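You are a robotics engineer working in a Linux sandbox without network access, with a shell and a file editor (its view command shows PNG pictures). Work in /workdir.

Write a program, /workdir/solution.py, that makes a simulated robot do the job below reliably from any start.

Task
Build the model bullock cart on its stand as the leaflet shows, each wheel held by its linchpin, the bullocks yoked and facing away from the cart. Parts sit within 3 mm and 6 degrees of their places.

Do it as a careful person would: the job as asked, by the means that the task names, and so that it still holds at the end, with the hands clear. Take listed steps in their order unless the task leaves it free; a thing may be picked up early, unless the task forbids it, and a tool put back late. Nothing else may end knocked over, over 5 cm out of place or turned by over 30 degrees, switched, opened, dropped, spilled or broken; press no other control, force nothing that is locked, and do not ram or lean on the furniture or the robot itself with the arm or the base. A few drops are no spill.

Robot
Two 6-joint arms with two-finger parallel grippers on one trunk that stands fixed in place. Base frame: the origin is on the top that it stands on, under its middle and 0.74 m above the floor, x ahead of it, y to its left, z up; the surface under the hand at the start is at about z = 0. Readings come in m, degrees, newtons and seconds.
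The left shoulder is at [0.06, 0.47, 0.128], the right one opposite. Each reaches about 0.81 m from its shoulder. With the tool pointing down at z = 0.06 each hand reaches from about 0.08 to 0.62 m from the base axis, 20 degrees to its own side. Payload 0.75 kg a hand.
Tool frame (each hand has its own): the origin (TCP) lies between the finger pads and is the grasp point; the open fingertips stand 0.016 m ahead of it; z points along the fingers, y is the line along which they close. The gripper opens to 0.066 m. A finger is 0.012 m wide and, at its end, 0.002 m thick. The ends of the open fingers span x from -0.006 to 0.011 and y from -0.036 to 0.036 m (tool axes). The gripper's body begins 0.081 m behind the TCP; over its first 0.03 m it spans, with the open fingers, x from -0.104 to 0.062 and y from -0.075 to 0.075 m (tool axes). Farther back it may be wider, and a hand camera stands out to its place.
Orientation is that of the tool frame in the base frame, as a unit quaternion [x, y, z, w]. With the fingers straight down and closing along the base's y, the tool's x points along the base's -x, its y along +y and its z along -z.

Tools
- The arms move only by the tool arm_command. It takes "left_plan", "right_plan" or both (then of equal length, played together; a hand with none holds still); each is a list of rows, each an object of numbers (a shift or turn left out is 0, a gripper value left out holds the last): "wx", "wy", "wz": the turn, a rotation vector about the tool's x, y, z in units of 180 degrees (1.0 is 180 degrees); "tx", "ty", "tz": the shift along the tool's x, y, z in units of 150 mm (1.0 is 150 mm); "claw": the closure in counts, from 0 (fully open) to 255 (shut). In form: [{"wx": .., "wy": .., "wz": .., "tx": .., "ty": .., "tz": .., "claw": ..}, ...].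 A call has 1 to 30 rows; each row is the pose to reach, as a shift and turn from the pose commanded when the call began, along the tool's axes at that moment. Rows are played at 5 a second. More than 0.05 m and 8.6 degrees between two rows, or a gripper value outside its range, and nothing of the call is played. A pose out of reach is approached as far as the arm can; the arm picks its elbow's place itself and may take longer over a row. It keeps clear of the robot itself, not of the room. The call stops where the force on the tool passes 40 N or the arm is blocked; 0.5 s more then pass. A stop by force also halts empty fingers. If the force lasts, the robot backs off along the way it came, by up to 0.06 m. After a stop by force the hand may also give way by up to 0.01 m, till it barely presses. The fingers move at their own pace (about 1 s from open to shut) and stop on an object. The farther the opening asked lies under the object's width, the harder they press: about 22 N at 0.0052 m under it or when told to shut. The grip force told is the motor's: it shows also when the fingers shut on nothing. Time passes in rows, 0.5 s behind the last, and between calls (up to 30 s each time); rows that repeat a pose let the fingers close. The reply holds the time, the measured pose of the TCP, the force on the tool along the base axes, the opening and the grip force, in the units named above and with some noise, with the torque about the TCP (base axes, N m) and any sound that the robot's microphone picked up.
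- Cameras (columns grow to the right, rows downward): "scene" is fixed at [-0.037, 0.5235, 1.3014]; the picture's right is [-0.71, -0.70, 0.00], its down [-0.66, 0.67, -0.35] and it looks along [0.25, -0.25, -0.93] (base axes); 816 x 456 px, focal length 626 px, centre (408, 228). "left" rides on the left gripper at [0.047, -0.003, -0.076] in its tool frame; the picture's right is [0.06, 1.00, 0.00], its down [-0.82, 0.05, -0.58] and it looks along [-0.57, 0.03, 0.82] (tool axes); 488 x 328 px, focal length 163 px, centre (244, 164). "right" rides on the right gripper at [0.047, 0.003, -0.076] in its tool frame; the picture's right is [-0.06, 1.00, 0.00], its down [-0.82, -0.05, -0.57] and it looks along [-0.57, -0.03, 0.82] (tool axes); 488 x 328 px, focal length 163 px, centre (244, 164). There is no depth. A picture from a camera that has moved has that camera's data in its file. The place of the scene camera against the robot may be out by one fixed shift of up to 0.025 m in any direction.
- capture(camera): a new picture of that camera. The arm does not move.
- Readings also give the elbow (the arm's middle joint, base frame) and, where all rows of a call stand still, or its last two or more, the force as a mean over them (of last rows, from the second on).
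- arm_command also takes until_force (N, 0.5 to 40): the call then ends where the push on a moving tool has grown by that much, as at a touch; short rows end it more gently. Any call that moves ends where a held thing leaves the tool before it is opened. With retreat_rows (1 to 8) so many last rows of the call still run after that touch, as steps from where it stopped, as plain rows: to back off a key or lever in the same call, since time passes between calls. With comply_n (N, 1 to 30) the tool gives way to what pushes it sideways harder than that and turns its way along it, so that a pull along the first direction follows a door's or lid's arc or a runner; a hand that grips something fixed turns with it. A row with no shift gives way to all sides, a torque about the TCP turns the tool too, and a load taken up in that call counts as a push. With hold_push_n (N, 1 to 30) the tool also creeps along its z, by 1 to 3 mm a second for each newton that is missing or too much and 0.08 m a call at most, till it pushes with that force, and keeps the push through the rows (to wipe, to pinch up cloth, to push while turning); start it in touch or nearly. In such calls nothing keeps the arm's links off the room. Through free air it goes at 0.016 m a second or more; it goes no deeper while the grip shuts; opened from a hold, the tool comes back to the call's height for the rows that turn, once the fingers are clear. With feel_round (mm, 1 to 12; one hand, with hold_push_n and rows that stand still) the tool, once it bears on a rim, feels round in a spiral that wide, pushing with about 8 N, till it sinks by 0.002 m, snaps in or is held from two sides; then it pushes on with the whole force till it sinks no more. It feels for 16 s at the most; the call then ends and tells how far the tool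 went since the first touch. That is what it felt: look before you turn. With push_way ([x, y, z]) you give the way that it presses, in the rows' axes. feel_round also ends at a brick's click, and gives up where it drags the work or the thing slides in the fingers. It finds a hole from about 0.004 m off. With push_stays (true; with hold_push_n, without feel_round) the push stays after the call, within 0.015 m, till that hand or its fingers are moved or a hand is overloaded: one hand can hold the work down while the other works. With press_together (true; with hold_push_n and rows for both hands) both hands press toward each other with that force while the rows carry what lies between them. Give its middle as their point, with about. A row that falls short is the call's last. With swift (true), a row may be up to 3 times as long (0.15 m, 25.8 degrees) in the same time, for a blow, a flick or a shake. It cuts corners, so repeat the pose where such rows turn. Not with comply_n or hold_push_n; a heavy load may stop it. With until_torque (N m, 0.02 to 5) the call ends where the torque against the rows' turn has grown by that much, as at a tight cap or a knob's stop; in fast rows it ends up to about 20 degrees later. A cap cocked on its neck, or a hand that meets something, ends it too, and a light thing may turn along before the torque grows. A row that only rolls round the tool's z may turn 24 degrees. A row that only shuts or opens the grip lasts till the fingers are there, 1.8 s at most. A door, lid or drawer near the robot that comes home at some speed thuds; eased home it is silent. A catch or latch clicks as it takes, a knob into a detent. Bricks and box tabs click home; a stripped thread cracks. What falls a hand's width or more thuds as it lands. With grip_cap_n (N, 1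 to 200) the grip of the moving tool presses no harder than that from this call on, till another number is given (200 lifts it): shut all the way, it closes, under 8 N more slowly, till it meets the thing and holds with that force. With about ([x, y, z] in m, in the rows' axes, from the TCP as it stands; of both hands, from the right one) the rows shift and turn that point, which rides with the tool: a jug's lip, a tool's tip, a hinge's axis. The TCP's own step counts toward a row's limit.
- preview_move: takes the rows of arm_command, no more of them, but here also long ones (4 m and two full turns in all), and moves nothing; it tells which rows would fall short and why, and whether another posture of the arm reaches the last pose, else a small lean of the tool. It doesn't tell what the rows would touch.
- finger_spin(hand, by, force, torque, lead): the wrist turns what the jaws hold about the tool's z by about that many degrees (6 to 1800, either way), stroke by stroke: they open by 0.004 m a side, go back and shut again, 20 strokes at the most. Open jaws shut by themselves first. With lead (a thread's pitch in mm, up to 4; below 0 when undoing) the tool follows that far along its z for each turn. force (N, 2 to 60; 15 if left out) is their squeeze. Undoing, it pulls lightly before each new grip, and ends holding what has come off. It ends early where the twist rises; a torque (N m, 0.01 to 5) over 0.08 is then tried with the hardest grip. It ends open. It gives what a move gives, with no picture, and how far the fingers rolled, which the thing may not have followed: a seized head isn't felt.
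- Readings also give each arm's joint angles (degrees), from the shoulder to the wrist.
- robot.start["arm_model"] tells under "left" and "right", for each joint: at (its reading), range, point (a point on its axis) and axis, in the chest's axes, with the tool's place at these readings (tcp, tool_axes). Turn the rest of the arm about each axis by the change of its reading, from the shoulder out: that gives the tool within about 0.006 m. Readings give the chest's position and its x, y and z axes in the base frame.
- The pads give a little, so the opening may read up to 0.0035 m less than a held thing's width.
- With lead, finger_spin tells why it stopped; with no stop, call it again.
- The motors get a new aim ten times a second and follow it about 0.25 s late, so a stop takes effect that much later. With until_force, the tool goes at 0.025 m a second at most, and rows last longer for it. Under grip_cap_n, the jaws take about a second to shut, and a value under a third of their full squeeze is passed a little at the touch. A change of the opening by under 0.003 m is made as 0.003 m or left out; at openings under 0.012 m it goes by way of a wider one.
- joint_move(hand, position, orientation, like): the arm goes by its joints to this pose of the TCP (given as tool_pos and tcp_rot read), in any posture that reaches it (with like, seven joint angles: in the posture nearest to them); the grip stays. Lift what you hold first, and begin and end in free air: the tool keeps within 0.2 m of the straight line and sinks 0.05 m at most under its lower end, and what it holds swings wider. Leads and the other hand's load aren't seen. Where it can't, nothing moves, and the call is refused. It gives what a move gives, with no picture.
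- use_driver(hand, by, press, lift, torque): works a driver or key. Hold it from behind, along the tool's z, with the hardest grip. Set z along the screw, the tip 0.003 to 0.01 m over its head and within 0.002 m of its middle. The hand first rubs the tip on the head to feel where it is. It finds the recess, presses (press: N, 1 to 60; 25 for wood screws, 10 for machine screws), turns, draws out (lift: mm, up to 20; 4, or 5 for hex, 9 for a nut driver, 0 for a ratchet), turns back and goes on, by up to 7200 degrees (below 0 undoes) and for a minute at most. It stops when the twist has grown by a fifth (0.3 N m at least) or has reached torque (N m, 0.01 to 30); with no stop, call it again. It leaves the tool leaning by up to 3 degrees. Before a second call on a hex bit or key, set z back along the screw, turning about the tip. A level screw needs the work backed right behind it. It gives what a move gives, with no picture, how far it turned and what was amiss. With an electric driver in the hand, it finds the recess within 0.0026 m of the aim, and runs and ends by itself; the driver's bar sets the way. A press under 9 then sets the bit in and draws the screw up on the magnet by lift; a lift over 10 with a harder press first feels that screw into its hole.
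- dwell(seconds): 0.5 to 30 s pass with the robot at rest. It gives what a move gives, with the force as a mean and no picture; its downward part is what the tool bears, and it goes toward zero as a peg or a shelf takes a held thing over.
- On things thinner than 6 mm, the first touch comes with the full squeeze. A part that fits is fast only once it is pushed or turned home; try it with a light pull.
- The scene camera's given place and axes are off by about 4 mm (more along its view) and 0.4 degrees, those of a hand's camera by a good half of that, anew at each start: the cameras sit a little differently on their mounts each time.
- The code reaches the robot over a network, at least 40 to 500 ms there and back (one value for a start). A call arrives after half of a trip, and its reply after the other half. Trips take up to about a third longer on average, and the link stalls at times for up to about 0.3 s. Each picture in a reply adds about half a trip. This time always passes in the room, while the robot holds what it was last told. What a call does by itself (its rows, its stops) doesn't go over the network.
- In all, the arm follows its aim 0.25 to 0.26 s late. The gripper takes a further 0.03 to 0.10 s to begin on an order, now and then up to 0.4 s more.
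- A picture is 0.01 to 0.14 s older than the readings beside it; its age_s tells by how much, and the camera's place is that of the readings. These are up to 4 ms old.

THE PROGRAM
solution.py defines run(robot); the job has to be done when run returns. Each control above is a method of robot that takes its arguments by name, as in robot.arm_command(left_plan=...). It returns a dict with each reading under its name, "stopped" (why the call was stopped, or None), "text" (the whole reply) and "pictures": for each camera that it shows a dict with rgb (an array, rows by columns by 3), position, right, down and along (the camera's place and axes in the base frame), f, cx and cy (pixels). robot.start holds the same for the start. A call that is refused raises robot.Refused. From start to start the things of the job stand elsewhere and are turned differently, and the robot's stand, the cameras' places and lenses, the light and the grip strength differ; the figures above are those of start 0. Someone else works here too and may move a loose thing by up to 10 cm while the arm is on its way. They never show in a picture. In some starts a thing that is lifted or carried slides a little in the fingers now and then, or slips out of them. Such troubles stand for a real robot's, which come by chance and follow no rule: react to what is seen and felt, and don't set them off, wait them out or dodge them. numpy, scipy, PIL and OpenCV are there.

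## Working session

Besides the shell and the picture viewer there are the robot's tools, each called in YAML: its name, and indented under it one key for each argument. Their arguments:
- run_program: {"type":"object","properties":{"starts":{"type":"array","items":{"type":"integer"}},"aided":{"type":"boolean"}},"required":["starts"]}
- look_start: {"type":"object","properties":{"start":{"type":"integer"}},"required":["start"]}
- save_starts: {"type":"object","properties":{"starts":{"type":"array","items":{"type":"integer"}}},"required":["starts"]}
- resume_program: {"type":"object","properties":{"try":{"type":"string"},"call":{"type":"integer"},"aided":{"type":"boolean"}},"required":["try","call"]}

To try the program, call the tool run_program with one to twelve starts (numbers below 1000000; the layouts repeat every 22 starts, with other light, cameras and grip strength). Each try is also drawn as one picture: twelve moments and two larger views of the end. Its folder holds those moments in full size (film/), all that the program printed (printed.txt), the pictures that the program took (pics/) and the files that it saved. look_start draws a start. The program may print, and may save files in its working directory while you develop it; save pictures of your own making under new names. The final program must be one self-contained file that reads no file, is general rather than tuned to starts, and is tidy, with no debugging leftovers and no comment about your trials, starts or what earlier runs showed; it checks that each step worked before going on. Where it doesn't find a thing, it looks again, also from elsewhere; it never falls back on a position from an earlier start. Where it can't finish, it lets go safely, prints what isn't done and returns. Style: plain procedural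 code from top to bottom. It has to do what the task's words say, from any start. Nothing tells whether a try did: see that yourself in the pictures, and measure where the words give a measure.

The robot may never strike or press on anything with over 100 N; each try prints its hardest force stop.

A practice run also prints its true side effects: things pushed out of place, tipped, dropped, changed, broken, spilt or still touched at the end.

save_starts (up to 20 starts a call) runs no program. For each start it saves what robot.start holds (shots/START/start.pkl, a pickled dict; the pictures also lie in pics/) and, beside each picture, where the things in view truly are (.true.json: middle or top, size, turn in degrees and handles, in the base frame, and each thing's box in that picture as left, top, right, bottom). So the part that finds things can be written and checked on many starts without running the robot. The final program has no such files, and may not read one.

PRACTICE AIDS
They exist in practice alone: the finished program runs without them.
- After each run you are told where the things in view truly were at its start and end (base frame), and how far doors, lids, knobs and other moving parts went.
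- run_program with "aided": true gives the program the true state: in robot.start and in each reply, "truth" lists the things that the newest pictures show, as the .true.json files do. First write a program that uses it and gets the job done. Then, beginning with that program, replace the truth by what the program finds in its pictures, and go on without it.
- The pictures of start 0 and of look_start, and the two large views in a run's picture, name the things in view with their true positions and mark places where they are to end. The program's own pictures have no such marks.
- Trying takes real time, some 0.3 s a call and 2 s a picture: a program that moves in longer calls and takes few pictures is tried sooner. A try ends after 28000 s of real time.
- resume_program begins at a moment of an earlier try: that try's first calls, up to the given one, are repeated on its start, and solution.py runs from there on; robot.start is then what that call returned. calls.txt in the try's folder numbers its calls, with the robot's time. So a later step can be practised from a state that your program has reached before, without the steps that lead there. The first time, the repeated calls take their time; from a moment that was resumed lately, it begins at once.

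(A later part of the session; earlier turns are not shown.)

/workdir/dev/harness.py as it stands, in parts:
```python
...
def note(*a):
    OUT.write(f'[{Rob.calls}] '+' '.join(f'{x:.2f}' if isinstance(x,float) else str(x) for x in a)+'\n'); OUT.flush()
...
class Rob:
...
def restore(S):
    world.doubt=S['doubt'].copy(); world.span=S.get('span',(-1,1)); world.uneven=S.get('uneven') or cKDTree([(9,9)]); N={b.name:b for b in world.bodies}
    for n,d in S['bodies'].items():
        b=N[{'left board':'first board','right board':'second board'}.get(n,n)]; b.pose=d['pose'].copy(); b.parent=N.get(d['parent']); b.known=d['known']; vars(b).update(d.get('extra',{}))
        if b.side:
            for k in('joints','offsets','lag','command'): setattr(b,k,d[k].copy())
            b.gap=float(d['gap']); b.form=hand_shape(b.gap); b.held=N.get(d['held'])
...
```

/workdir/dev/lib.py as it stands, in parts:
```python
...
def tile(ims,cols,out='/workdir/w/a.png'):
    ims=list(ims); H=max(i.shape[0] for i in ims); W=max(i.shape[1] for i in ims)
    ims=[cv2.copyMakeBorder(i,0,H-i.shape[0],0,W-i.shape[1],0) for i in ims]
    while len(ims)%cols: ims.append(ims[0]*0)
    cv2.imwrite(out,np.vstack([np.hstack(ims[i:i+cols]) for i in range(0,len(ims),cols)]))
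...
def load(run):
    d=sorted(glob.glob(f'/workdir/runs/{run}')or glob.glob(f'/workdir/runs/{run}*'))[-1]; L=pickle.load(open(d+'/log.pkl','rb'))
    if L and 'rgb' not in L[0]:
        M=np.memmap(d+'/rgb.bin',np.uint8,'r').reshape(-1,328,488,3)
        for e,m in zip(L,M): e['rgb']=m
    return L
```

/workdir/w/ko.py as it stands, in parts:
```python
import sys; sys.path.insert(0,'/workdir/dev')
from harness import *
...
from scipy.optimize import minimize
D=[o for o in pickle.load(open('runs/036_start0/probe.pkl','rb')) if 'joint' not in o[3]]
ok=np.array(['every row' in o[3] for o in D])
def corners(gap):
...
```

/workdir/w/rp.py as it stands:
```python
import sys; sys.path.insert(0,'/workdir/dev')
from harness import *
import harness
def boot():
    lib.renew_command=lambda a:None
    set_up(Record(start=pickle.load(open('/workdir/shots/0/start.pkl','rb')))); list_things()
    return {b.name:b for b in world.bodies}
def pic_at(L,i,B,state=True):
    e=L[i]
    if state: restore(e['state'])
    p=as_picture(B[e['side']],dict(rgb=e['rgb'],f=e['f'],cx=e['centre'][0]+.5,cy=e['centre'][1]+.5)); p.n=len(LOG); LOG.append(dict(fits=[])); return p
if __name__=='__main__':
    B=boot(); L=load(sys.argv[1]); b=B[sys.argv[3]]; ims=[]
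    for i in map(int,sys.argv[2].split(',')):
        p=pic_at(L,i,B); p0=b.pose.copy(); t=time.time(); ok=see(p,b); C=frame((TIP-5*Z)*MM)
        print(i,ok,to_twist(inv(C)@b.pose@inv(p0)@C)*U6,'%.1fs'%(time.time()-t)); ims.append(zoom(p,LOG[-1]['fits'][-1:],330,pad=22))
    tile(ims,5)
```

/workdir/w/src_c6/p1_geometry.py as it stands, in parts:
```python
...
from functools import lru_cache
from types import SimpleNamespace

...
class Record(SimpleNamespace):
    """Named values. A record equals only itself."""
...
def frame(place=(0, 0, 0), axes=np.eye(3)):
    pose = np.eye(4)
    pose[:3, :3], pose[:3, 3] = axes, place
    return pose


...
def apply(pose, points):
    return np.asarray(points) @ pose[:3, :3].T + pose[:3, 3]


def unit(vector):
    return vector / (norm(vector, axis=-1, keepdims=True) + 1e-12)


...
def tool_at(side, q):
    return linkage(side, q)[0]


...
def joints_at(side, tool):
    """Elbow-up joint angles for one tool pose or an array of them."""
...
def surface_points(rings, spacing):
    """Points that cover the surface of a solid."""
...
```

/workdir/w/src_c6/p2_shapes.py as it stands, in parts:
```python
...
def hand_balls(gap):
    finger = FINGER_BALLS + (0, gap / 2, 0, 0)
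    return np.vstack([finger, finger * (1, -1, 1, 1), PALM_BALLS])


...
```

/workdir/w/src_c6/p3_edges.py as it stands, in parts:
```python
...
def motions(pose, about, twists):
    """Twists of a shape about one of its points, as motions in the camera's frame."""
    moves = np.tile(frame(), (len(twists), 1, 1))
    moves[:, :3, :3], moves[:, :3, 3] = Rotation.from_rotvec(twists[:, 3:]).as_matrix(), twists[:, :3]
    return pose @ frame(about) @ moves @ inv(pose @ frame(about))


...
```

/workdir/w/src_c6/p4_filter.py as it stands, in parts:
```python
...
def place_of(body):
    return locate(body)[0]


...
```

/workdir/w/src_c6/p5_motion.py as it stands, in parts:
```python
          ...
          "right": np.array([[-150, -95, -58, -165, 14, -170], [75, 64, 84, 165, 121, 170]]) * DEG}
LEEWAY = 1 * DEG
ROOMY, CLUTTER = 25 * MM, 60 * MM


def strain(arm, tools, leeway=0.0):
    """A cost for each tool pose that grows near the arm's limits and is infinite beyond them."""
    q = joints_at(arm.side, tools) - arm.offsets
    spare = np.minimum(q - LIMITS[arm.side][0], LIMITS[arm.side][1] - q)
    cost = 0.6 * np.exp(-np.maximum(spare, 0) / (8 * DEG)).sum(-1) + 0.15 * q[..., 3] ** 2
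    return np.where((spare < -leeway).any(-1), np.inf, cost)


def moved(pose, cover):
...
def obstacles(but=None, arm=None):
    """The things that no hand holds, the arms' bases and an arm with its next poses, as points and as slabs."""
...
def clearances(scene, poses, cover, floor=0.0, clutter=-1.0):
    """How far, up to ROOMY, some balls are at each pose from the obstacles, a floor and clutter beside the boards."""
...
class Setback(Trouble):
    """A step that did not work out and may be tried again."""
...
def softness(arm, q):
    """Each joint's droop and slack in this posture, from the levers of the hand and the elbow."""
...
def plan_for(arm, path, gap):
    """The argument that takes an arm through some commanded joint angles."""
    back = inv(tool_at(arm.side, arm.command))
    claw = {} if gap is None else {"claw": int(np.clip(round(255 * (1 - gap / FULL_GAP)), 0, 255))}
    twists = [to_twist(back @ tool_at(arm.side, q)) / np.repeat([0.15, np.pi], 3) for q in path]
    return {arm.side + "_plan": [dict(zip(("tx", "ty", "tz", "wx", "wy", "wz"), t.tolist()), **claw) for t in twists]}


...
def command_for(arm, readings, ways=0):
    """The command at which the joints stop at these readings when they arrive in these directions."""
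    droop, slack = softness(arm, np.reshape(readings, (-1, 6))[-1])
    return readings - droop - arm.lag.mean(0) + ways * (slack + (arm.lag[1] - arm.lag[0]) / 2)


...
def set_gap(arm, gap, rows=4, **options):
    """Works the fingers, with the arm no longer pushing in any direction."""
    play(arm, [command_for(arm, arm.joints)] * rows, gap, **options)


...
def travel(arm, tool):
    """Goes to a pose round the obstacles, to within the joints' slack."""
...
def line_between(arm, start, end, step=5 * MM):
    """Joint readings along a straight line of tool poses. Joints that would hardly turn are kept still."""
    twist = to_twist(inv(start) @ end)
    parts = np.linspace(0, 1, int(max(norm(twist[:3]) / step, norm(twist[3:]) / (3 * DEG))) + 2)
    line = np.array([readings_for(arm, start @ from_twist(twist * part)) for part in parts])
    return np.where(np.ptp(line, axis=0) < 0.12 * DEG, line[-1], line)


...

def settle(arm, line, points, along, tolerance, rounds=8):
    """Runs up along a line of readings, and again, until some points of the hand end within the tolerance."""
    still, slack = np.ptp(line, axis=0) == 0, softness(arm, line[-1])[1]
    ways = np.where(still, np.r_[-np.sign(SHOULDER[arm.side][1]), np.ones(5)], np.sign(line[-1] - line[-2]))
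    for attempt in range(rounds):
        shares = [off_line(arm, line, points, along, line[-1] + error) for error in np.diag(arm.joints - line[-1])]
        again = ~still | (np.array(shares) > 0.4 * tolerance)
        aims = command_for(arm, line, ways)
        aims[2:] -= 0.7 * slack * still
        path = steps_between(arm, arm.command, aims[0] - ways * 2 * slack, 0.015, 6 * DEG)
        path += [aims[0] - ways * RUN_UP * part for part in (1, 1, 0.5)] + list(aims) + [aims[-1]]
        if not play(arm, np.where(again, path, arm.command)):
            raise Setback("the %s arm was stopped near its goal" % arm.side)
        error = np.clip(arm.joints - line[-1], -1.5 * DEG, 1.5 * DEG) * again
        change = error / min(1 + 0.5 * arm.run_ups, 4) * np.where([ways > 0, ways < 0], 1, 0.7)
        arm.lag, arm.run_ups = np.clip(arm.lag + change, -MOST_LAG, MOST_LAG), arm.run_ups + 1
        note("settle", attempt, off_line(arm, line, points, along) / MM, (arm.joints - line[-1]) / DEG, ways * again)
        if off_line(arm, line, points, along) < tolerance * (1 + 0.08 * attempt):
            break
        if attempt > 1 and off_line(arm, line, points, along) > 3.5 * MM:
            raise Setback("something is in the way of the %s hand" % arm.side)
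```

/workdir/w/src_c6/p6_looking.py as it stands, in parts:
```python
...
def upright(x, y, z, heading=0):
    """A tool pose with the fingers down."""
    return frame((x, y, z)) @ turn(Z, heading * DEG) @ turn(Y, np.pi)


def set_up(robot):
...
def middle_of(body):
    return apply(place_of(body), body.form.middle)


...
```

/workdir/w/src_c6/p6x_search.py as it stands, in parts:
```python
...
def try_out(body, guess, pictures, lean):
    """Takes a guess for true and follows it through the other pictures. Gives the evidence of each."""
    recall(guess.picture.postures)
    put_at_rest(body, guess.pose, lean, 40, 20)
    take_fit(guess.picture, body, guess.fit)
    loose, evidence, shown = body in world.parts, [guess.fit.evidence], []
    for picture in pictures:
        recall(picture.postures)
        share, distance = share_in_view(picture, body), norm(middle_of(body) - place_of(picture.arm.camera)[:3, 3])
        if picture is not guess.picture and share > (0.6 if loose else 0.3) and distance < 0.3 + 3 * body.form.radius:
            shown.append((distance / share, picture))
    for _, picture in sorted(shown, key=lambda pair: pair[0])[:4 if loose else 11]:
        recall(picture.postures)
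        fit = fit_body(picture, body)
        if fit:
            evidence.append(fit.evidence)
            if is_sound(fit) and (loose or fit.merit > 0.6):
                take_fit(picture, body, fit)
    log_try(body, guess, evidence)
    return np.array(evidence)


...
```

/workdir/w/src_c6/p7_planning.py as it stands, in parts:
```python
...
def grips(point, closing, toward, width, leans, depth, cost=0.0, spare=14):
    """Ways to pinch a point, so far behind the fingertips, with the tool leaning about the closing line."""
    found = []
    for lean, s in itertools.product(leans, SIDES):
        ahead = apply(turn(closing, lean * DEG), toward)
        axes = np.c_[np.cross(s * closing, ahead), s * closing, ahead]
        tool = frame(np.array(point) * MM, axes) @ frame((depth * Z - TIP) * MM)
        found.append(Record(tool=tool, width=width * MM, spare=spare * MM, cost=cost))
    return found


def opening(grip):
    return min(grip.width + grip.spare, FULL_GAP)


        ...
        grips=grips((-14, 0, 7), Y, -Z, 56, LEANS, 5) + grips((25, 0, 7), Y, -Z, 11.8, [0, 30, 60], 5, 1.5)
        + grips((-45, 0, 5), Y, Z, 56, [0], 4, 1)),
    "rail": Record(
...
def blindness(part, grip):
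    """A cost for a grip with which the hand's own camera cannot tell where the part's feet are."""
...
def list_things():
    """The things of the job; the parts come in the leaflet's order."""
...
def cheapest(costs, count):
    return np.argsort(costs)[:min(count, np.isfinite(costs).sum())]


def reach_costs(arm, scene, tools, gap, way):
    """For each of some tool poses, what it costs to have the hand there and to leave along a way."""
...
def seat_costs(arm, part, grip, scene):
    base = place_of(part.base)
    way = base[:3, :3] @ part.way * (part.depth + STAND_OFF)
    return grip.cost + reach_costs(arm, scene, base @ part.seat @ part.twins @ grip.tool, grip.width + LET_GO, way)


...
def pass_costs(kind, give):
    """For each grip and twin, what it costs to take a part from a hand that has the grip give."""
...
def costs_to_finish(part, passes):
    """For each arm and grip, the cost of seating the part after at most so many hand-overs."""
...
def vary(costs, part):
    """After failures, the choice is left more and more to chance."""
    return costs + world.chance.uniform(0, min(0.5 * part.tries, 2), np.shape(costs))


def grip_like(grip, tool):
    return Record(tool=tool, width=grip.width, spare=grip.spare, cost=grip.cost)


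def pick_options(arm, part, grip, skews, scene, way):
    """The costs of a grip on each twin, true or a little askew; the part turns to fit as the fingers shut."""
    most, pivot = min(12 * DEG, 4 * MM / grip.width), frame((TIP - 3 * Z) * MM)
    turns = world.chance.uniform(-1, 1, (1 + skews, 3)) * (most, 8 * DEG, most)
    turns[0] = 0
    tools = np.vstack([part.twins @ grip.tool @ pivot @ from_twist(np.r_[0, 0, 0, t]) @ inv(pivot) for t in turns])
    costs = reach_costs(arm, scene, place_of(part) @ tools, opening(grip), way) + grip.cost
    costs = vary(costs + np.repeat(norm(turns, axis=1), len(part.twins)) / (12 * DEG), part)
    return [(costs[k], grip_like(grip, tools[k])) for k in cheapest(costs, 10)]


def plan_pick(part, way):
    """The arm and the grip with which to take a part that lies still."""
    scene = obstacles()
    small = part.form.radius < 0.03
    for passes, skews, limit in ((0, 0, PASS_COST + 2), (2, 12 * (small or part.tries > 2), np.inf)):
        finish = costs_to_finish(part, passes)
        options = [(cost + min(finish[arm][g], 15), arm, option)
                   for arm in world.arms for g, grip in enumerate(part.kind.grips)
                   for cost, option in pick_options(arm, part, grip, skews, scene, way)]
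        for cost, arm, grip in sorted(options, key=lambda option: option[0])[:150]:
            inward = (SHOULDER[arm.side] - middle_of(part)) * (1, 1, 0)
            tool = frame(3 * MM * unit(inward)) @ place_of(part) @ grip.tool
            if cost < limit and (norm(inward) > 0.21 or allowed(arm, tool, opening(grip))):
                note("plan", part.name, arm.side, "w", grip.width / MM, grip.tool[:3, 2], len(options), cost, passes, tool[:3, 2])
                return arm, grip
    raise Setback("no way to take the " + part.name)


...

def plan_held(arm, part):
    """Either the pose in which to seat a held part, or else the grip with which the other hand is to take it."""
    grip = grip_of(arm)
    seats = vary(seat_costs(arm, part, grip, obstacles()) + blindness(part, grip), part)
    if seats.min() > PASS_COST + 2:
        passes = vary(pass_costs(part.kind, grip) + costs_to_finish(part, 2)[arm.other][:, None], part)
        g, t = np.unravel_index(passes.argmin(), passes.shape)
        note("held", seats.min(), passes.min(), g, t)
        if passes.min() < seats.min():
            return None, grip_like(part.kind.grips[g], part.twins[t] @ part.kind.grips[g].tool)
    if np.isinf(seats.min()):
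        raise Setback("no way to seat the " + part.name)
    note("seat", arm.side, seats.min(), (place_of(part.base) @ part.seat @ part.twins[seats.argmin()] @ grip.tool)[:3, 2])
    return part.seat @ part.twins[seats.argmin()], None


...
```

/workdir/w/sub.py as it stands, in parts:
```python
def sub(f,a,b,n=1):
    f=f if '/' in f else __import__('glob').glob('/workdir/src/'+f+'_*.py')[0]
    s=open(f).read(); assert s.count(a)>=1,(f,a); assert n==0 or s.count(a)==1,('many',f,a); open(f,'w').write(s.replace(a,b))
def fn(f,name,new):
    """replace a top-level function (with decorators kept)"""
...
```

View /workdir/w/a.png

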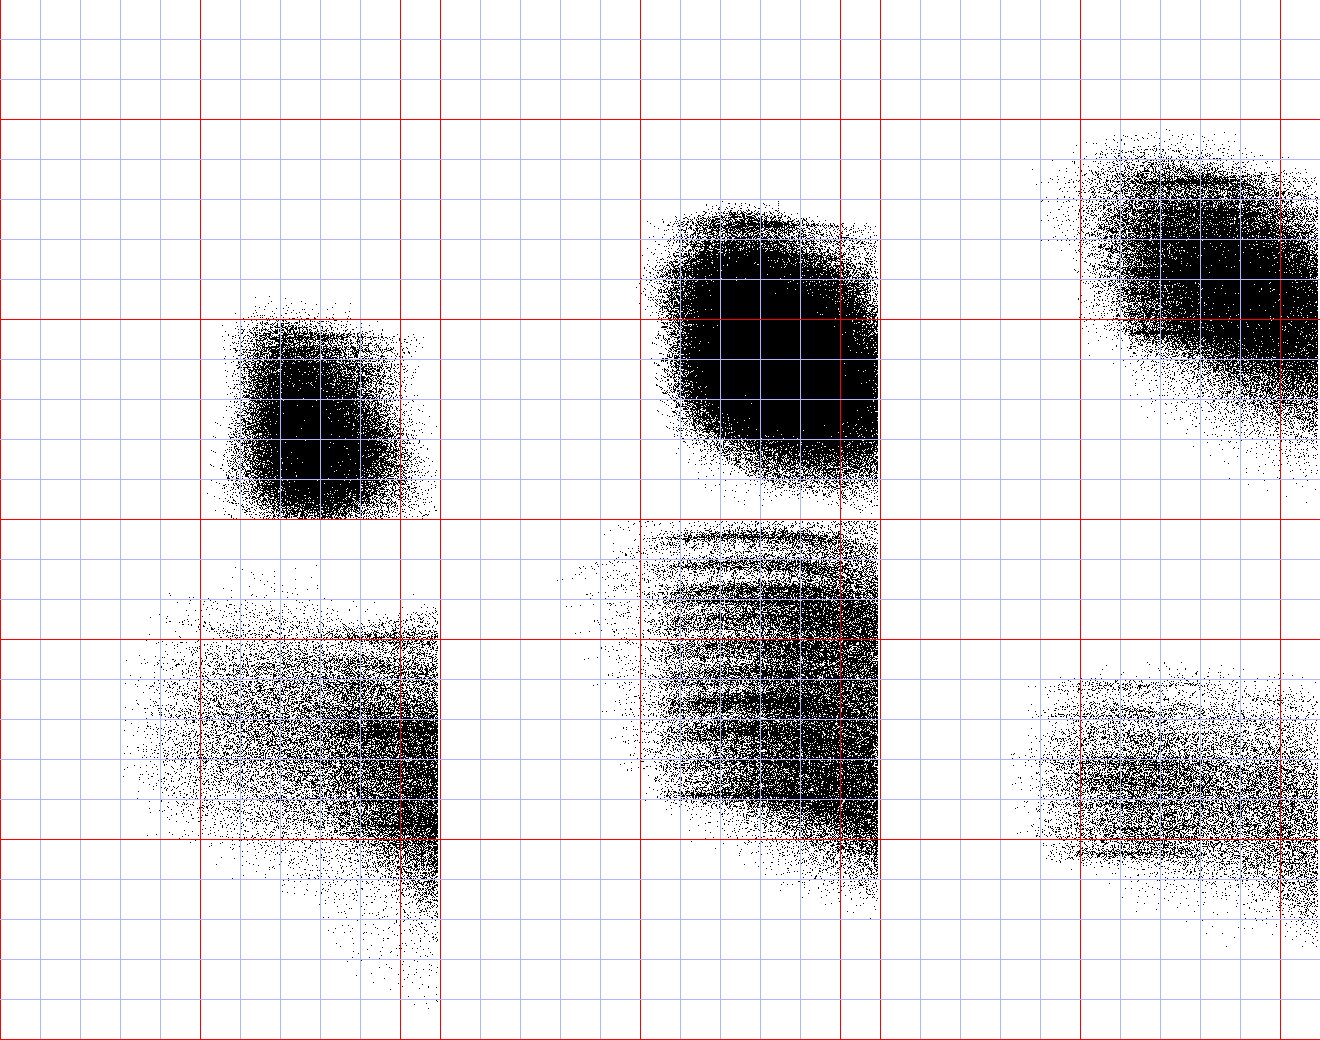

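```bash
cd /workdir; export OMP_NUM_THREADS=1; cat > w/ko3.py <<'E'
import sys; sys.path.insert(0,'/workdir/dev')
from harness import *
from scipy.optimize import minimize
D=[o for o in pickle.load(open('runs/036_start0/probe.pkl','rb')) if 'joint' not in o[3]]
ok=np.array(['every row' in o[3] for o in D]); T=np.array([tool_at('left',o[0]) for o in D]); gap=np.array([o[1] for o in D])/MM
R=T[:,:3,:3]; t=(T[:,:3,3]-(.06,.47,0))/MM; q=np.array([o[0] for o in D]); y=2*ok-1
def margins(p,K,F,NB):
    H=p[:4*K].reshape(K,4); Bs=p[4*K:].reshape(NB,3)
    out=[]
    for s in(1,-1):
        h=np.tile(H[:,:3],(len(D),1,1)); h[:,:F,1]+=gap[:,None]/2; h[...,1]*=s
        w=h@R.swapaxes(1,2)+t[:,None]
        for b in Bs: out.append(norm(w-(b[0],0,b[1]),axis=2)-H[:,3]-b[2])
    return np.hstack(out)
def loss(p,K,F,NB,tau):
    m=margins(p,K,F,NB); mm=m.min(1); sm=mm-tau*np.log(np.exp(-(m-mm[:,None])/tau).sum(1))
    return np.logaddexp(0,-y*sm/tau).mean()
best=None
for seed in range(int(sys.argv[1]),int(sys.argv[1])+2):
    ch=np.random.default_rng(seed)
    H=np.array([(3,5,0,15),(3,15,-50,25),(0,55,-88,35),(0,0,-100,50),(-80,0,-110,30),(40,0,-92,25),(0,0,-160,40)],float)+ch.normal(size=(7,4))*6
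    Bs=np.array([(0,30,90),(0,120,60)],float); p=np.r_[H.ravel(),Bs.ravel()]
    for tau in(3,1.2):
        p=minimize(loss,p,args=(7,2,2,tau),method='L-BFGS-B',options=dict(maxiter=70)).x
    m=margins(p,7,2,2); e=(m.min(1)>0)!=ok
    print('err',e.mean(),'worst',np.sort(abs(m.min(1)[e]))[-5:]); print(p[:28].reshape(7,4).round(0),p[28:].round(0)); print(np.bincount(m.argmin(1)[abs(m.min(1))<6]%14,minlength=14))
E
time python3 w/ko3.py 0
```

```text
err 0.09976662777129522 worst [23.09 24.39 28.82 29.16 30.99]
[[   1.   13.    3.   36.]
 [  -1.   17.  -31.   31.]
 [   1.   37.  -35.   49.]
 [ -14.   -1. -108.   46.]
 [ -83.   -9.  -87.   20.]
 [  80.   -1. -117.   10.]
 [   5.    1. -164.   34.]] [ -8.  48.  99. -14. 120.  52.]
[ 69   0 301   0   8  15   0   0   0   0   0   0   0   0]
err 0.07584597432905485 worst [12.01 20.04 25.04 29.4  31.16]
[[   3.   20.    6.   79.]
 [ -13.   26.  -51.   10.]
 [   1.   39.  -41.   97.]
 [  -8.   -1. -105.   50.]
 [-146.   15.  -95.   30.]
 [  90.  -27.  -96.   37.]
 [ -16.  -11. -161.   37.]] [   2.   48.   43. -240.  172.  222.]
[ 96   0 258   0   0  11   0   0   0  11   0   4  16   0]
real	0m27.055s
user	0m22.816s
sys	0m4.220s
```

```bash
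cd /workdir; export OMP_NUM_THREADS=1; cat > w/ko2.py <<'E'
import pickle,numpy as np,cv2
G,ok=pickle.load(open('w/ko.pkl','rb'))
ims=[]
for g,lo,hi in((G[0],0,20),(G[0],20,100),(G[1],0,75),(G[1],75,150),(G[2],0,130),(np.hstack(G[3:]),0,170)):
    im=np.full((520,440,3),255,np.uint8)
    p=g[ok].reshape(-1,3); p=p[(p[:,2]>lo)&(p[:,2]<hi)&(abs(p[:,1])<129)&(p[:,0]<219)&(p[:,0]>0)]
    im[(260-p[:,1]*2).astype(int),(p[:,0]*2).astype(int)]=0
    for k in range(0,220,20): cv2.circle(im,(0,260),2*k,(255,180,180) if k%100 else (0,0,255))
    ims.append(im)
cv2.imwrite('w/a.png',np.vstack([np.hstack(ims[:3]),np.hstack(ims[3:])]))
E
python3 w/ko2.py
```

```text
(no output)
```

View /workdir/w/a.png

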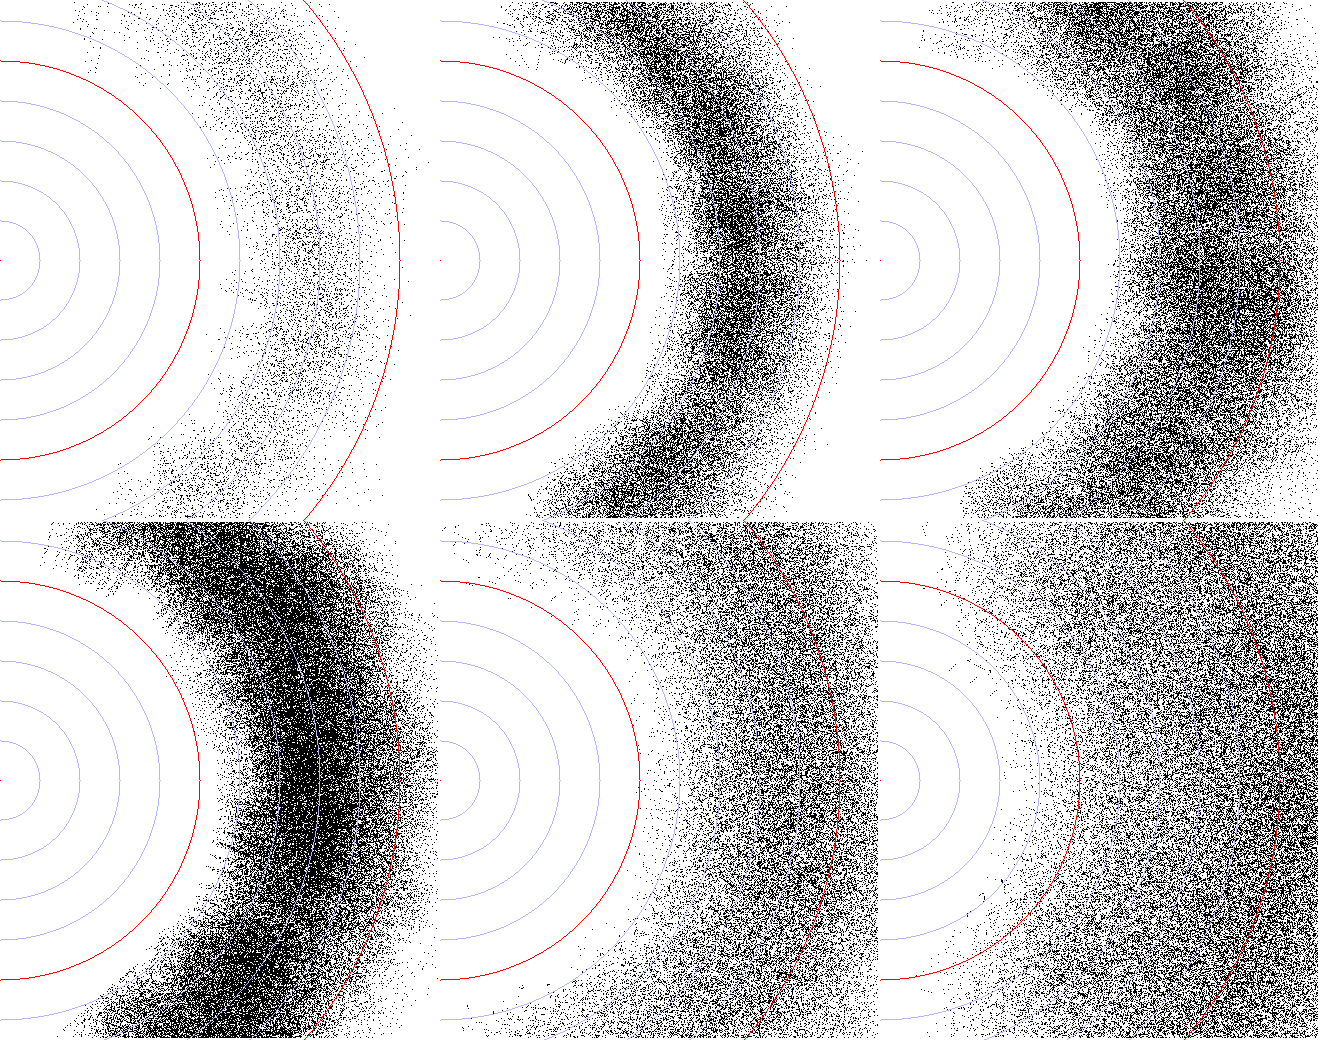

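```bash
cd /workdir; export OMP_NUM_THREADS=1; cat > w/ko4.py <<'E'
import sys; sys.path.insert(0,'/workdir/dev')
from harness import *
from scipy.optimize import minimize
D=[o for o in pickle.load(open('runs/036_start0/probe.pkl','rb')) if 'joint' not in o[3]]
ok=np.array(['every row' in o[3] for o in D]); T=np.array([tool_at('left',o[0]) for o in D]); gap=np.array([o[1] for o in D])/MM
T[:,:3,3]-=(.06,.47,0); y=2*ok-1
print([(g,round(ok[gap==g].mean(),2)) for g in(12,20,45)])
def pts(g):
    p=np.vstack([surface_points(r,9) for r in [FINGER_END]+FINGER_ROOT])*MM+(0,g/2,0); return np.vstack([p,p*(1,-1,1)])
for name,P in(('open',np.array([apply(t,pts(.066)) for t in T])/MM),):
    r=np.hypot(P[...,0],P[...,1]); z=P[...,2]
    def m(p): return (np.hypot(np.maximum(r-p[0],0),np.maximum(z-p[1],0))+np.minimum(np.maximum(r-p[0],z-p[1]),0)).min(1)-p[2]
    p=minimize(lambda p:np.logaddexp(0,-y*m(p)/1.5).mean(),[90,70,20],method='Nelder-Mead').x
    e=(m(p)>0)!=ok; print(name,p,e.mean(),np.sort(m(p)[e]).round(0))
E
python3 w/ko4.py
```

```text
[(12, np.float64(0.26)), (20, np.float64(0.32)), (45, np.float64(0.31))]
open [145.87 116.05 -30.21] 0.0822637106184364 [-14. -11. -11. -10.  -9.  -9.  -8.  -8.  -7.  -7.  -6.  -6.  -6.  -5.  -5.  -5.  -5.  -5.  -5.  -5.  -5.  -4.  -4.  -4.  -4.  -4.  -3.  -3.  -3.  -3.  -3.  -3.  -2.  -2.  -2.  -2.  -2.  -2.  -2.
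  -2.  -2.  -2.  -2.  -2.  -2.  -1.  -1.  -1.  -1.  -1.  -1.  -1.  -1.  -1.  -1.  -1.  -1.  -1.  -1.  -1.  -1.  -1.  -1.  -1.  -1.  -1.  -0.  -0.  -0.  -0.  -0.  -0.  -0.  -0.   0.   0.   0.   0.
   0.   0.   0.   0.   0.   1.   1.   1.   1.   1.   1.   1.   1.   1.   1.   1.   1.   2.   2.   2.   2.   2.   2.   2.   3.   3.   4.   4.   4.   4.   5.   5.   6.   6.   6.   6.   7.   7.   7.
   7.  10.  11.  11.  15.  16.  16.  16.  16.  16.  17.  19.  20.  21.  21.  21.  21.  22.  24.  24.  29.  31.  32.  32.]
```

```bash
cd /workdir; cat > solution.py <<'E'
import sys; sys.path.insert(0,'/workdir/dev')
from harness import *
def run(robot):
    set_up(Rob(robot)); list_things(); a=world.arms[0]; out=[]
    travel(a,upright(.3,.47,.15)); set_gap(a,.02,8)
    for q,gap,d,t in [o for o in pickle.load(open('/workdir/runs/036_start0/probe.pkl','rb')) if 'joint' not in o[3]]:
        T=tool_at('left',q); u=unit((T[:3,3]-SHOULDER['left'])*(1,1,0))
        q1=joints_at('left',frame(.04*u+.03*Z)@T); mid=(q1+a.command)/2
        try: t=robot.preview_move(**plan_for(a,[mid,q1,q],None))['text']
        except robot.Refused as e: t='REF '+str(e)
        out.append((q,.02,d,t))
    pickle.dump(out,open('probe.pkl','wb')); print(a.gap,len(out),sum('every row' in o[3] for o in out))
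E
```

```text
(no output)
```

run_program:
  starts: [0]
  aided: true

```text
start 0: the program ran to its end; ended at 437 s after 1718 calls; force stops 0; side effects: none; picture: runs/037_start0/film.png
truly, at the start (base frame, m): cart stand middle [0.328, 0.199, 0.04], turned -86.0 degrees; cart wheel middle [0.405, 0.525, 0.044], turned 0.0 degrees; brass linchpin middle [0.191, 0.578, 0.006], turned 168.0 degrees; cart side rail middle [0.416, -0.087, 0.026], turned -91.0 degrees; cart wheel middle [0.405, 0.45, 0.044], turned 0.0 degrees; brass linchpin middle [0.265, 0.47, 0.023], turned -90.0 degrees; cart side rail middle [0.415, -0.142, 0.026], turned -91.0 degrees; white toy bullock middle [0.394, 0.37, 0.047], turned -90.0 degrees; black toy bullock middle [0.417, -0.027, 0.047], turned -91.0 degrees; cart bed middle [0.354, 0.04, 0.035], turned -91.0 degrees; cart yoke middle [0.266, -0.088, 0.027], turned -91.0 degrees; cart body board middle [0.347, -0.04, 0.011], turned -91.0 degrees; cart leaflet middle [0.607, 0.179, 0.133], turned -91.0 degrees; green cloth middle [0.388, -0.278, 0.024], its own corners [[0.387, -0.268, 0.001], [0.304, -0.326, 0.002], [0.439, -0.246, 0.033], [0.515, -0.295, 0.001]], 17% lying open; cart wheel board middle [0.345, 0.45, 0.007], turned -90.0 degrees; yellow plug middle [0.259, -0.392, 0.02], turned -90.0 degrees
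truly, at the end (base frame, m): cart stand middle [0.328, 0.199, 0.04], turned -86.0 degrees; cart wheel middle [0.405, 0.525, 0.044], turned 0.0 degrees; brass linchpin middle [0.191, 0.578, 0.006], turned 168.0 degrees; cart side rail middle [0.416, -0.087, 0.026], turned -91.0 degrees; cart wheel middle [0.405, 0.45, 0.044], turned 0.0 degrees; cart side rail middle [0.415, -0.142, 0.026], turned -91.0 degrees; white toy bullock middle [0.394, 0.37, 0.047], turned -90.0 degrees; black toy bullock middle [0.417, -0.027, 0.047], turned -91.0 degrees; cart bed middle [0.354, 0.04, 0.035], turned -91.0 degrees; cart yoke middle [0.266, -0.088, 0.027], turned -91.0 degrees; green peg doll middle [0.183, 0.403, 0.021], turned -133.0 degrees; cart wheel board middle [0.345, 0.45, 0.007], turned -90.0 degrees; cart body board middle [0.347, -0.04, 0.011], turned -91.0 degrees; green cloth middle [0.388, -0.278, 0.024], its own corners [[0.387, -0.268, 0.001], [0.304, -0.326, 0.002], [0.439, -0.246, 0.033], [0.515, -0.295, 0.001]], 17% lying open; white plug middle [0.259, 0.704, 0.02], turned -90.0 degrees; white lead middle [0.381, 0.725, 0.016]
0.0197 1714 923
```

```bash
cd /workdir; export OMP_NUM_THREADS=1; cat > w/ko3.py <<'E'
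import sys; sys.path.insert(0,'/workdir/dev')
from harness import *
from scipy.optimize import minimize
D=[(o[0],g,0,o[3]) for f,g in(('036',.066),('037',.02)) for o in pickle.load(open(f'runs/{f}_start0/probe.pkl','rb')) if 'joint' not in o[3]]
ok=np.array(['every row' in o[3] for o in D]); T=np.array([tool_at('left',o[0]) for o in D]); gap=np.array([o[1] for o in D])/MM
R=T[:,:3,:3]; t=(T[:,:3,3]-(.06,.47,0))/MM; q=np.array([o[0] for o in D]); y=2*ok-1
K,F=6,3
def margins(p):
    H=p[:4*K].reshape(K,4); b=p[4*K:]
    out=[]
    for s in(1,-1):
        h=np.tile(H[:,:3],(len(D),1,1)); h[:,:F,1]+=gap[:,None]/2; h[...,1]*=s
        w=h@R.swapaxes(1,2)+t[:,None]
        r=np.hypot(w[...,0]-b[0],w[...,1])
        out.append(np.hypot(r-b[3],w[...,2]-np.clip(w[...,2],b[1],b[2]))-H[:,3]-90+b[3])
    return np.hstack(out)
def loss(p,tau):
    m=margins(p); mm=m.min(1); sm=mm-tau*np.log(np.exp(-(m-mm[:,None])/tau).sum(1))
    return np.logaddexp(0,-y*sm/tau).mean()
for seed in range(int(sys.argv[1]),int(sys.argv[1])+3):
    ch=np.random.default_rng(seed)
    H=np.array([(3,3,0,20),(3,12,-35,30),(3,15,-55,30),(0,55,-88,15),(-80,0,-100,10),(40,0,-92,10)],float)+ch.normal(size=(K,4))*5
    p=np.r_[H.ravel(),0,20,70,10]
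    for tau in(3,1.):
        p=minimize(loss,p,args=(tau,),method='L-BFGS-B',options=dict(maxiter=80)).x
    m=margins(p); e=(m.min(1)>0)!=ok
    print('err',e.mean(),'worst',np.sort(m.min(1)[e])[[0,3,10,20,-20,-10,-4,-1]]); print(p[:4*K].reshape(K,4).round(0),p[4*K:].round(0)); print(np.bincount(m.argmin(1)[abs(m.min(1))<6]%K,minlength=K))
    pickle.dump((p,m,ok),open('w/ko3.pkl','wb'))
az=np.degrees(np.arctan2(t[:,1],t[:,0])); mm=m.min(1)
for lo in range(-60,70,15):
    i=(az>=lo)&(az<lo+15); th=np.arange(-15,15,.5); print(lo,th[np.argmin([((mm[i]>x)!=ok[i]).sum() for x in th])],min([((mm[i]>x)!=ok[i]).mean() for x in th]).round(3))
E
time python3 w/ko3.py 0
```

```text
err 0.10157618213660245 worst [-19.8  -15.51  -9.99  -8.45  16.56  23.79  28.47  37.24]
[[   1.   -4.   -6.   53.]
 [   1.    7.  -41.   62.]
 [  -0.    9.  -58.   32.]
 [ -12.   54.  -94.   12.]
 [ -48.  -19.  -56.   38.]
 [  44.   -4. -101.   67.]] [-14.  36.  81. 123.]
[254 550   0   0  46  99]
err 0.09515469935785172 worst [-23.08 -17.11 -11.32  -8.08  16.64  22.76  28.6   35.45]
[[   1.   -3.  -15.   57.]
 [ -12.   14.  -41.   51.]
 [  25.   28.  -38.   35.]
 [  -5.   54.  -90.   18.]
 [ -81.   -2. -102.   11.]
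 [  64.   -2.  -91.   48.]] [-15.  18.  74. 107.]
[389 185 259   0   0  67]
err 0.11996497373029773 worst [-24.68 -17.03 -11.96  -8.8   15.23  22.87  30.02  33.68]
[[   3.    1.   -1.    9.]
 [  -0.    1.  -32.   66.]
 [   4.   15.  -49.   33.]
 [  -2.   51.  -85.   15.]
 [ -79.   -4.  -97.    9.]
 [  48.   -3. -122.   83.]] [-16.  20.  70. 107.]
[  0 839   0   0   0  65]
-60 -3.5 0.103
-45 0.0 0.078
-30 2.0 0.06
-15 -1.5 0.087
0 -1.0 0.115
15 1.0 0.088
30 -1.0 0.085
45 -1.0 0.155
60 11.5 0.218
real	0m43.260s
user	0m38.446s
sys	0m4.779s
```

```bash
cd /workdir
cat w/sub.py; python3 - <<'E'
import sys; sys.path.insert(0,'/workdir/w')
from sub import *
sub('p5','''    cost = 0.6 * np.exp(-np.maximum(spare, 0) / (8 * DEG)).sum(-1) + 0.15 * q[..., 3] ** 2
''','''    cost = 0.6 * np.exp(-np.maximum(spare, 0) / (8 * DEG)).sum(-1) + 0.15 * q[..., 3] ** 2
    knuckles = KNUCKLES @ tools[..., :2, :3].swapaxes(-1, -2) + tools[..., None, :2, 3] - SHOULDER[arm.side][:2]
    cost += np.exp((KEEP_OUT - norm(knuckles, axis=-1).min(-1)) / (8 * MM))
''')
sub('p5','''LEEWAY = 1 * DEG
''','''LEEWAY = 1 * DEG
# The robot keeps the knuckles about this far from the axis of their arm's base.
KEEP_OUT, KNUCKLES = 122 * MM, np.array([(3, 35, -45), (3, -35, -45)]) * MM
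''')
fn('p5','allowed','''def allowed(arm, lines):
    """Asks the robot whether it would let the hand, as wide open as it is now, run up along some lines."""
    path = list(np.linspace(arm.command, lines[0][0], 6)[1:])
    for line in lines:
        path += list(command_for(arm, [line[0] - arrival_ways(arm, line) * RUN_UP, line[-1]]))
    return "robot's body" not in world.robot.preview_move(**plan_for(arm, path, None))["text"]
''')
sub('p5','''def settle(arm, line, points, along, tolerance, rounds=8):
    """Runs up along a line of readings, and again, until some points of the hand end within the tolerance."""
    still, slack = np.ptp(line, axis=0) == 0, softness(arm, line[-1])[1]
    ways = np.where(still, np.r_[-np.sign(SHOULDER[arm.side][1]), np.ones(5)], np.sign(line[-1] - line[-2]))
''','''def settle(arm, line, points, along, tolerance, rounds=8):
    """Runs up along a line of readings, and again, until some points of the hand end within the tolerance."""
    still, slack, ways = np.ptp(line, axis=0) == 0, softness(arm, line[-1])[1], arrival_ways(arm, line)
''')
sub('p5','''def allowed(arm, lines):''','''def arrival_ways(arm, line):
    """The direction in which each joint is to arrive at the end of a line of readings."""
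    usual = np.r_[-np.sign(SHOULDER[arm.side][1]), np.ones(5)]
    return np.where(np.ptp(line, axis=0) == 0, usual, np.sign(line[-1] - line[-2]))


def allowed(arm, lines):''')
sub('p5','''    return readings - droop - arm.lag.mean(0)''','''    return np.asarray(readings) - droop - arm.lag.mean(0)''')
sub('p7','''found.append(Record(tool=tool, width=width * MM, spare=spare * MM, cost=cost))''','''found.append(Record(tool=tool, pinch=(TIP - depth * Z) * MM, width=width * MM, spare=spare * MM, cost=cost))''')
fn('p7','grip_like','''def grip_like(grip, **changes):
    return Record(**{**vars(grip), **changes})
''')
fn('p7','pick_options','''def pick_options(arm, part, grip, freedom, scene, way):
    """The costs of a grip on each twin; with some freedom also askew, and with more from any side and opened less.

    The part turns to fit as the fingers shut.
    """
    askew, twins = min(12 * DEG, 4 * MM / grip.width), np.tile(part.twins, (1 + 12 * freedom, 1, 1))
    ranges = np.array([0, 0, 0, askew, 8 * DEG, askew]) * freedom
    if freedom > 1:
        twins, grip = world.chance.choice(twins, 800), grip_like(grip, spare=7 * MM)
        ranges += (3 * MM, 0, 1.5 * MM, 0, 165 * DEG, 0)
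    twists = world.chance.uniform(-ranges, ranges, (len(twins), 6))
    twists[:len(part.twins)] = 0
    tools = twins @ grip.tool @ motions(frame(), grip.pinch, twists)
    costs = reach_costs(arm, scene, place_of(part) @ tools, opening(grip), way) + grip.cost
    costs = vary(costs + norm(twists / (6 * MM, 1, 3 * MM, askew, 1, askew), axis=1), part)
    return [(costs[k], grip_like(grip, tool=tools[k])) for k in cheapest(costs, 10)]


def is_reachable(arm, part, grip, way):
    """Whether the robot would let a hand make a grip, with a little to spare from the arm's base."""
    inward = (SHOULDER[arm.side] - middle_of(part)) * (1, 1, 0)
    if norm(inward) > 0.21:
        return True
    if abs(arm.gap - opening(grip)) > 1.5 * MM:
        set_gap(arm, opening(grip))
    tool = frame(2 * MM * unit(inward)) @ place_of(part) @ grip.tool
    return allowed(arm, [line_between(arm, frame(way * out) @ tool, tool) for out in (1.3, 0.9)])
''')
fn('p7','plan_pick','''def plan_pick(part, way):
    """The arm and the grip with which to take a part that lies still."""
    scene = obstacles()
    for freedom, limit in enumerate((PASS_COST + 2, 5 * PASS_COST + 4 * (part.tries < 3), np.inf)):
        finish = costs_to_finish(part, 2 * (freedom > 0))
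        options = [(cost + min(finish[arm][g], 10), arm, option)
                   for arm in world.arms for g, grip in enumerate(part.kind.grips)
                   for cost, option in pick_options(arm, part, grip, freedom, scene, way)]
        for cost, arm, grip in sorted(options, key=lambda option: option[0])[:100]:
            if cost < limit and is_reachable(arm, part, grip, way):
                note("plan", part.name, arm.side, "w", grip.width / MM, grip.tool[:3, 2], len(options), cost, freedom, (place_of(part) @ grip.tool)[:3, 2])
                return arm, grip
    raise Setback("no way to take the " + part.name)
''')
sub('p7','''return None, grip_like(part.kind.grips[g], part.twins[t] @ part.kind.grips[g].tool)''','''return None, grip_like(part.kind.grips[g], tool=part.twins[t] @ part.kind.grips[g].tool)''')
sub('p7','''        + grips((-45, 0, 5), Y, Z, 56, [0], 4, 1)),''','''        + [grip for x in (-30, -50, -70, -90) for grip in grips((x, 0, 5), Y, Z, 56, [0], 4, 1.5)]
        + [grip for s in SIDES for grip in grips((-50, 24 * s, 6), Z, -s * Y, 12, [0], 12, 2)]),''')
E
grep -h " plan " runs/035_start*/notes.txt | awk '{print $3,$4}' | sort | uniq -c | head -0; grep -h " plan " runs/035_start*/notes.txt | sed 's/\[[^]]*\]//g' | awk '{printf "%s%s %s %s %s|", $2,$3,$(NF-3),$(NF-1),$NF}' | fold -w 220
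```

```text
def sub(f,a,b,n=1):
    f=f if '/' in f else __import__('glob').glob('/workdir/src/'+f+'_*.py')[0]
    s=open(f).read(); assert s.count(a)>=1,(f,a); assert n==0 or s.count(a)==1,('many',f,a); open(f,'w').write(s.replace(a,b))
def fn(f,name,new):
    """replace a top-level function (with decorators kept)"""
    import re
    f=__import__('glob').glob('/workdir/src/'+f+'_*.py')[0]; s=open(f).read()
    m=re.search(r'^def '+name+r'\(.*?(?=\n\n\n|\n\Z|\Z)',s,re.S|re.M); assert m,name
    if new.strip(): s=s[:m.start()]+new.strip('\n')+s[m.end():]
    else: s=s[:m.start()].rstrip('\n')+s[m.end():]
    open(f,'w').write(s)
leftwheel 5.20 1.38 0|rightwheel 5.20 1.34 0|leftlinchpin 11.50 9.39 2|leftwheel 5.20 1.38 0|rightwheel 5.20 1.34 0|leftlinchpin 37.00 12.26 2|leftlinchpin 37.00 12.45 2|rightlinchpin 11.50 9.22 2|whitebullock 25.50 1.23
 0|blackbullock 23.00 5.37 2|bedleft 56.00 1.19 0|leftrail 4.70 5.16 2|rightrail 4.70 5.15 2|dollleft 14.00 0.89 0|yokeright 13.00 4.63 2|dollleft 14.00 1.17 0|leftwheel 5.20 1.38 0|rightwheel 5.20 1.34 0|leftlinchpin 37
.00 10.34 2|leftlinchpin 37.00 11.68 2|rightlinchpin 11.50 9.43 2|whitebullock 25.50 1.22 0|blackbullock 25.50 4.01 0|bedleft 56.00 1.19 0|leftwheel 5.20 1.40 0|rightwheel 5.20 1.34 0|leftlinchpin 5.50 10.10 2|rightlinch
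pin 37.00 12.13 2|rightlinchpin 37.00 12.78 2|whitebullock 25.50 1.22 0|blackbullock 25.50 4.60 2|blackbullock 25.50 4.49 0|bedleft 56.00 1.18 0|leftrail 4.70 5.21 2|rightrail 4.70 5.21 2|dollleft 14.00 0.98 0|yokeleft 1
3.00 4.03 0|leftwheel 5.20 1.46 0|rightwheel 5.20 1.34 0|leftlinchpin 37.00 11.52 2|leftlinchpin 37.00 11.79 2|leftlinchpin 37.00 13.88 2|leftlinchpin 37.00 12.16 2|leftlinchpin 37.00 12.90 2|leftwheel 5.20 1.53 0|rightw
heel 5.20 1.35 0|leftlinchpin 37.00 13.78 2|rightlinchpin 11.50 9.49 2|whitebullock 25.50 1.25 0|blackbullock 26.00 5.20 2|bedleft 56.00 2.12 0|leftrail 4.70 5.26 2|rightrail 4.70 5.25 2|dollleft 14.00 0.92 0|yokeright 1
3.00 4.70 2|leftwheel 5.20 1.39 0|rightwheel 5.20 1.34 0|leftlinchpin 11.50 3.21 0|rightlinchpin 11.50 4.37 0|whitebullock 25.50 1.22 0|blackbullock 26.00 4.86 2|bedleft 56.00 1.17 0|leftrail 4.70 5.18 2|rightrail 4.70 5
.15 2|dollleft 14.00 0.88 0|yokeleft 13.00 4.19 0|dollleft 14.00 1.27 0|dollleft 14.00 1.11 0|
```

```bash
cd /workdir; export OMP_NUM_THREADS=1; python3 - <<'E'
import sys; sys.path.insert(0,'/workdir/w')
from sub import *
fn('p7','plan_pick','''def ways_on(arm, part, grip, finish):
    """For a part held with a grip: the costs of seating each twin, and of passing it to each grip and twin."""
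    return (seat_costs(arm, part, grip, obstacles(part)) + blindness(part, grip),
            pass_costs(part.kind, grip) + finish[arm.other][:, None])


def plan_pick(part, way):
    """The arm and the grip with which to take a part that lies still."""
    scene, plans = obstacles(), [(np.inf, None, None)]
    for freedom, limit in enumerate((PASS_COST + 2, 4 * PASS_COST, np.inf)):
        finish = costs_to_finish(part, 2 * (freedom > 0))
        options = [(cost + min(finish[arm][g], 10), cost, arm, option)
                   for arm in world.arms for g, grip in enumerate(part.kind.grips)
                   for cost, option in pick_options(arm, part, grip, freedom, scene, way)]
        options = [option for option in sorted(options, key=itemgetter(0))[:100] if option[0] < limit + 3]
        reachable = (option for option in options if is_reachable(*option[2:], part, way))
        for _, cost, arm, grip in itertools.islice(reachable, 1 + 4 * freedom):
            plans.append((cost + min(12, *map(np.min, ways_on(arm, part, grip, finish))), arm, grip))
        cost, arm, grip = min(plans, key=itemgetter(0))
        if cost < limit:
            note("plan", part.name, arm.side, "w", grip.width / MM, grip.tool[:3, 2], len(options), cost, freedom, (place_of(part) @ grip.tool)[:3, 2])
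            return arm, grip
    raise Setback("no way to take the " + part.name)
''')
sub('p7','def is_reachable(arm, part, grip, way):','def is_reachable(arm, grip, part, way):')
fn('p7','plan_held','''def plan_held(arm, part):
    """Either the pose in which to seat a held part, or else the grip with which the other hand is to take it."""
    grip = Record(tool=inv(part.pose), width=arm.gap + 0.7 * MM, cost=0)
    seats, passes = (vary(costs, part) for costs in ways_on(arm, part, grip, costs_to_finish(part, 2)))
    note("held", seats.min(), passes.min())
    if seats.min() > max(passes.min(), PASS_COST + 2):
        g, t = np.unravel_index(passes.argmin(), passes.shape)
        return None, grip_like(part.kind.grips[g], tool=part.twins[t] @ part.kind.grips[g].tool)
    if np.isinf(seats.min()):
        raise Setback("no way to seat the " + part.name)
    note("seat", arm.side, seats.min(), (place_of(part.base) @ part.seat @ part.twins[seats.argmin()] @ grip.tool)[:3, 2])
    return part.seat @ part.twins[seats.argmin()], None
''')
fn('p7','grip_of','')
sub('p1','from types import SimpleNamespace','from operator import itemgetter\nfrom types import SimpleNamespace')
sub('p6x','sorted(shown, key=lambda pair: pair[0])','sorted(shown, key=itemgetter(0))')
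E
grep -n "grip_of\|grip_like" src/* dev/*.py | grep -v "^src/p7"; cat > w/x.py <<'E'
import sys; sys.path.insert(0,'/workdir/w')
from rp import *
lib.allowed=lambda a,l:True; lib.set_gap=lambda *a:None
for run,c,nm in(('035_start5',466,'right linchpin'),('035_start5',204,'left linchpin'),('035_start11',264,'right linchpin'),('035_start3',513,'bed')):
    B=boot(); restore(pickle.load(open(f'/workdir/runs/{run}/cp{c}.pkl','rb')))
    p=B[nm]; t=time.time()
    for k in range(2):
        try:
            a,g=plan_pick(p,28*MM*Z); T=place_of(p)@g.tool
            print(run,'clear',clearances(obstacles(),T,hand_balls(opening(g))).min()/MM,'spare',g.spare,'strain',strain(a,T),'%.0fs'%(time.time()-t))
        except Setback as e: print(run,e,'%.0fs'%(time.time()-t))
E
python3 w/x.py
```

```text
dev/stuck.py:31:    g=min(G,key=lambda g:strain(a,base@g.tool)); return grip_like(g,inv(place_of(pin))@base@g.tool)
[0] plan right linchpin left w 37.00 [ 0.28 -0.96 -0.09] 11 11.97 2 [ 0.04 -0.29 -0.96]
035_start5 clear 2.2594085523661085 spare 0.007 strain 0.04659079366902791 17s
[0] plan right linchpin left w 37.00 [ 0.53 -0.83 -0.16] 9 13.03 2 [ 0.06 -0.55 -0.83]
035_start5 clear 2.1909930088245337 spare 0.007 strain 0.052379892551416146 23s
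[0] plan left linchpin left w 37.00 [-0. -1.  0.] 31 11.62 2 [-0.03  0.01 -1.  ]
035_start5 clear 1.3012754748080655 spare 0.01 strain 0.3438876460341424 8s
[0] plan left linchpin left w 37.00 [-0. -1.  0.] 32 11.83 2 [-0.03  0.01 -1.  ]
035_start5 clear 1.2387031307330951 spare 0.01 strain 0.27307194332315754 17s
[0] plan right linchpin left w 11.50 [ 0.05 -1.   -0.  ] 29 11.03 2 [-0.03 -0.04 -1.  ]
035_start11 clear 2.4327620409685826 spare 0.008 strain 1.196974449612384 9s
[0] plan right linchpin left w 11.50 [-0. -1. -0.] 27 10.89 2 [ 0. -0. -1.]
035_start11 clear 2.8466624555160585 spare 0.008 strain 1.193792506108241 18s
[0] plan bed left w 56.00 [-0.34  0.08  0.94] 100 12.42 2 [ 0.24  0.28 -0.93]
035_start3 clear 2.9442156453014094 spare 0.007 strain 0.5071880466423855 5s
[0] plan bed left w 56.00 [-0.03  0.1   0.99] 100 12.41 2 [-0.04  0.12 -0.99]
035_start3 clear 2.9894276117796976 spare 0.007 strain 0.17266739664087094 10s
```

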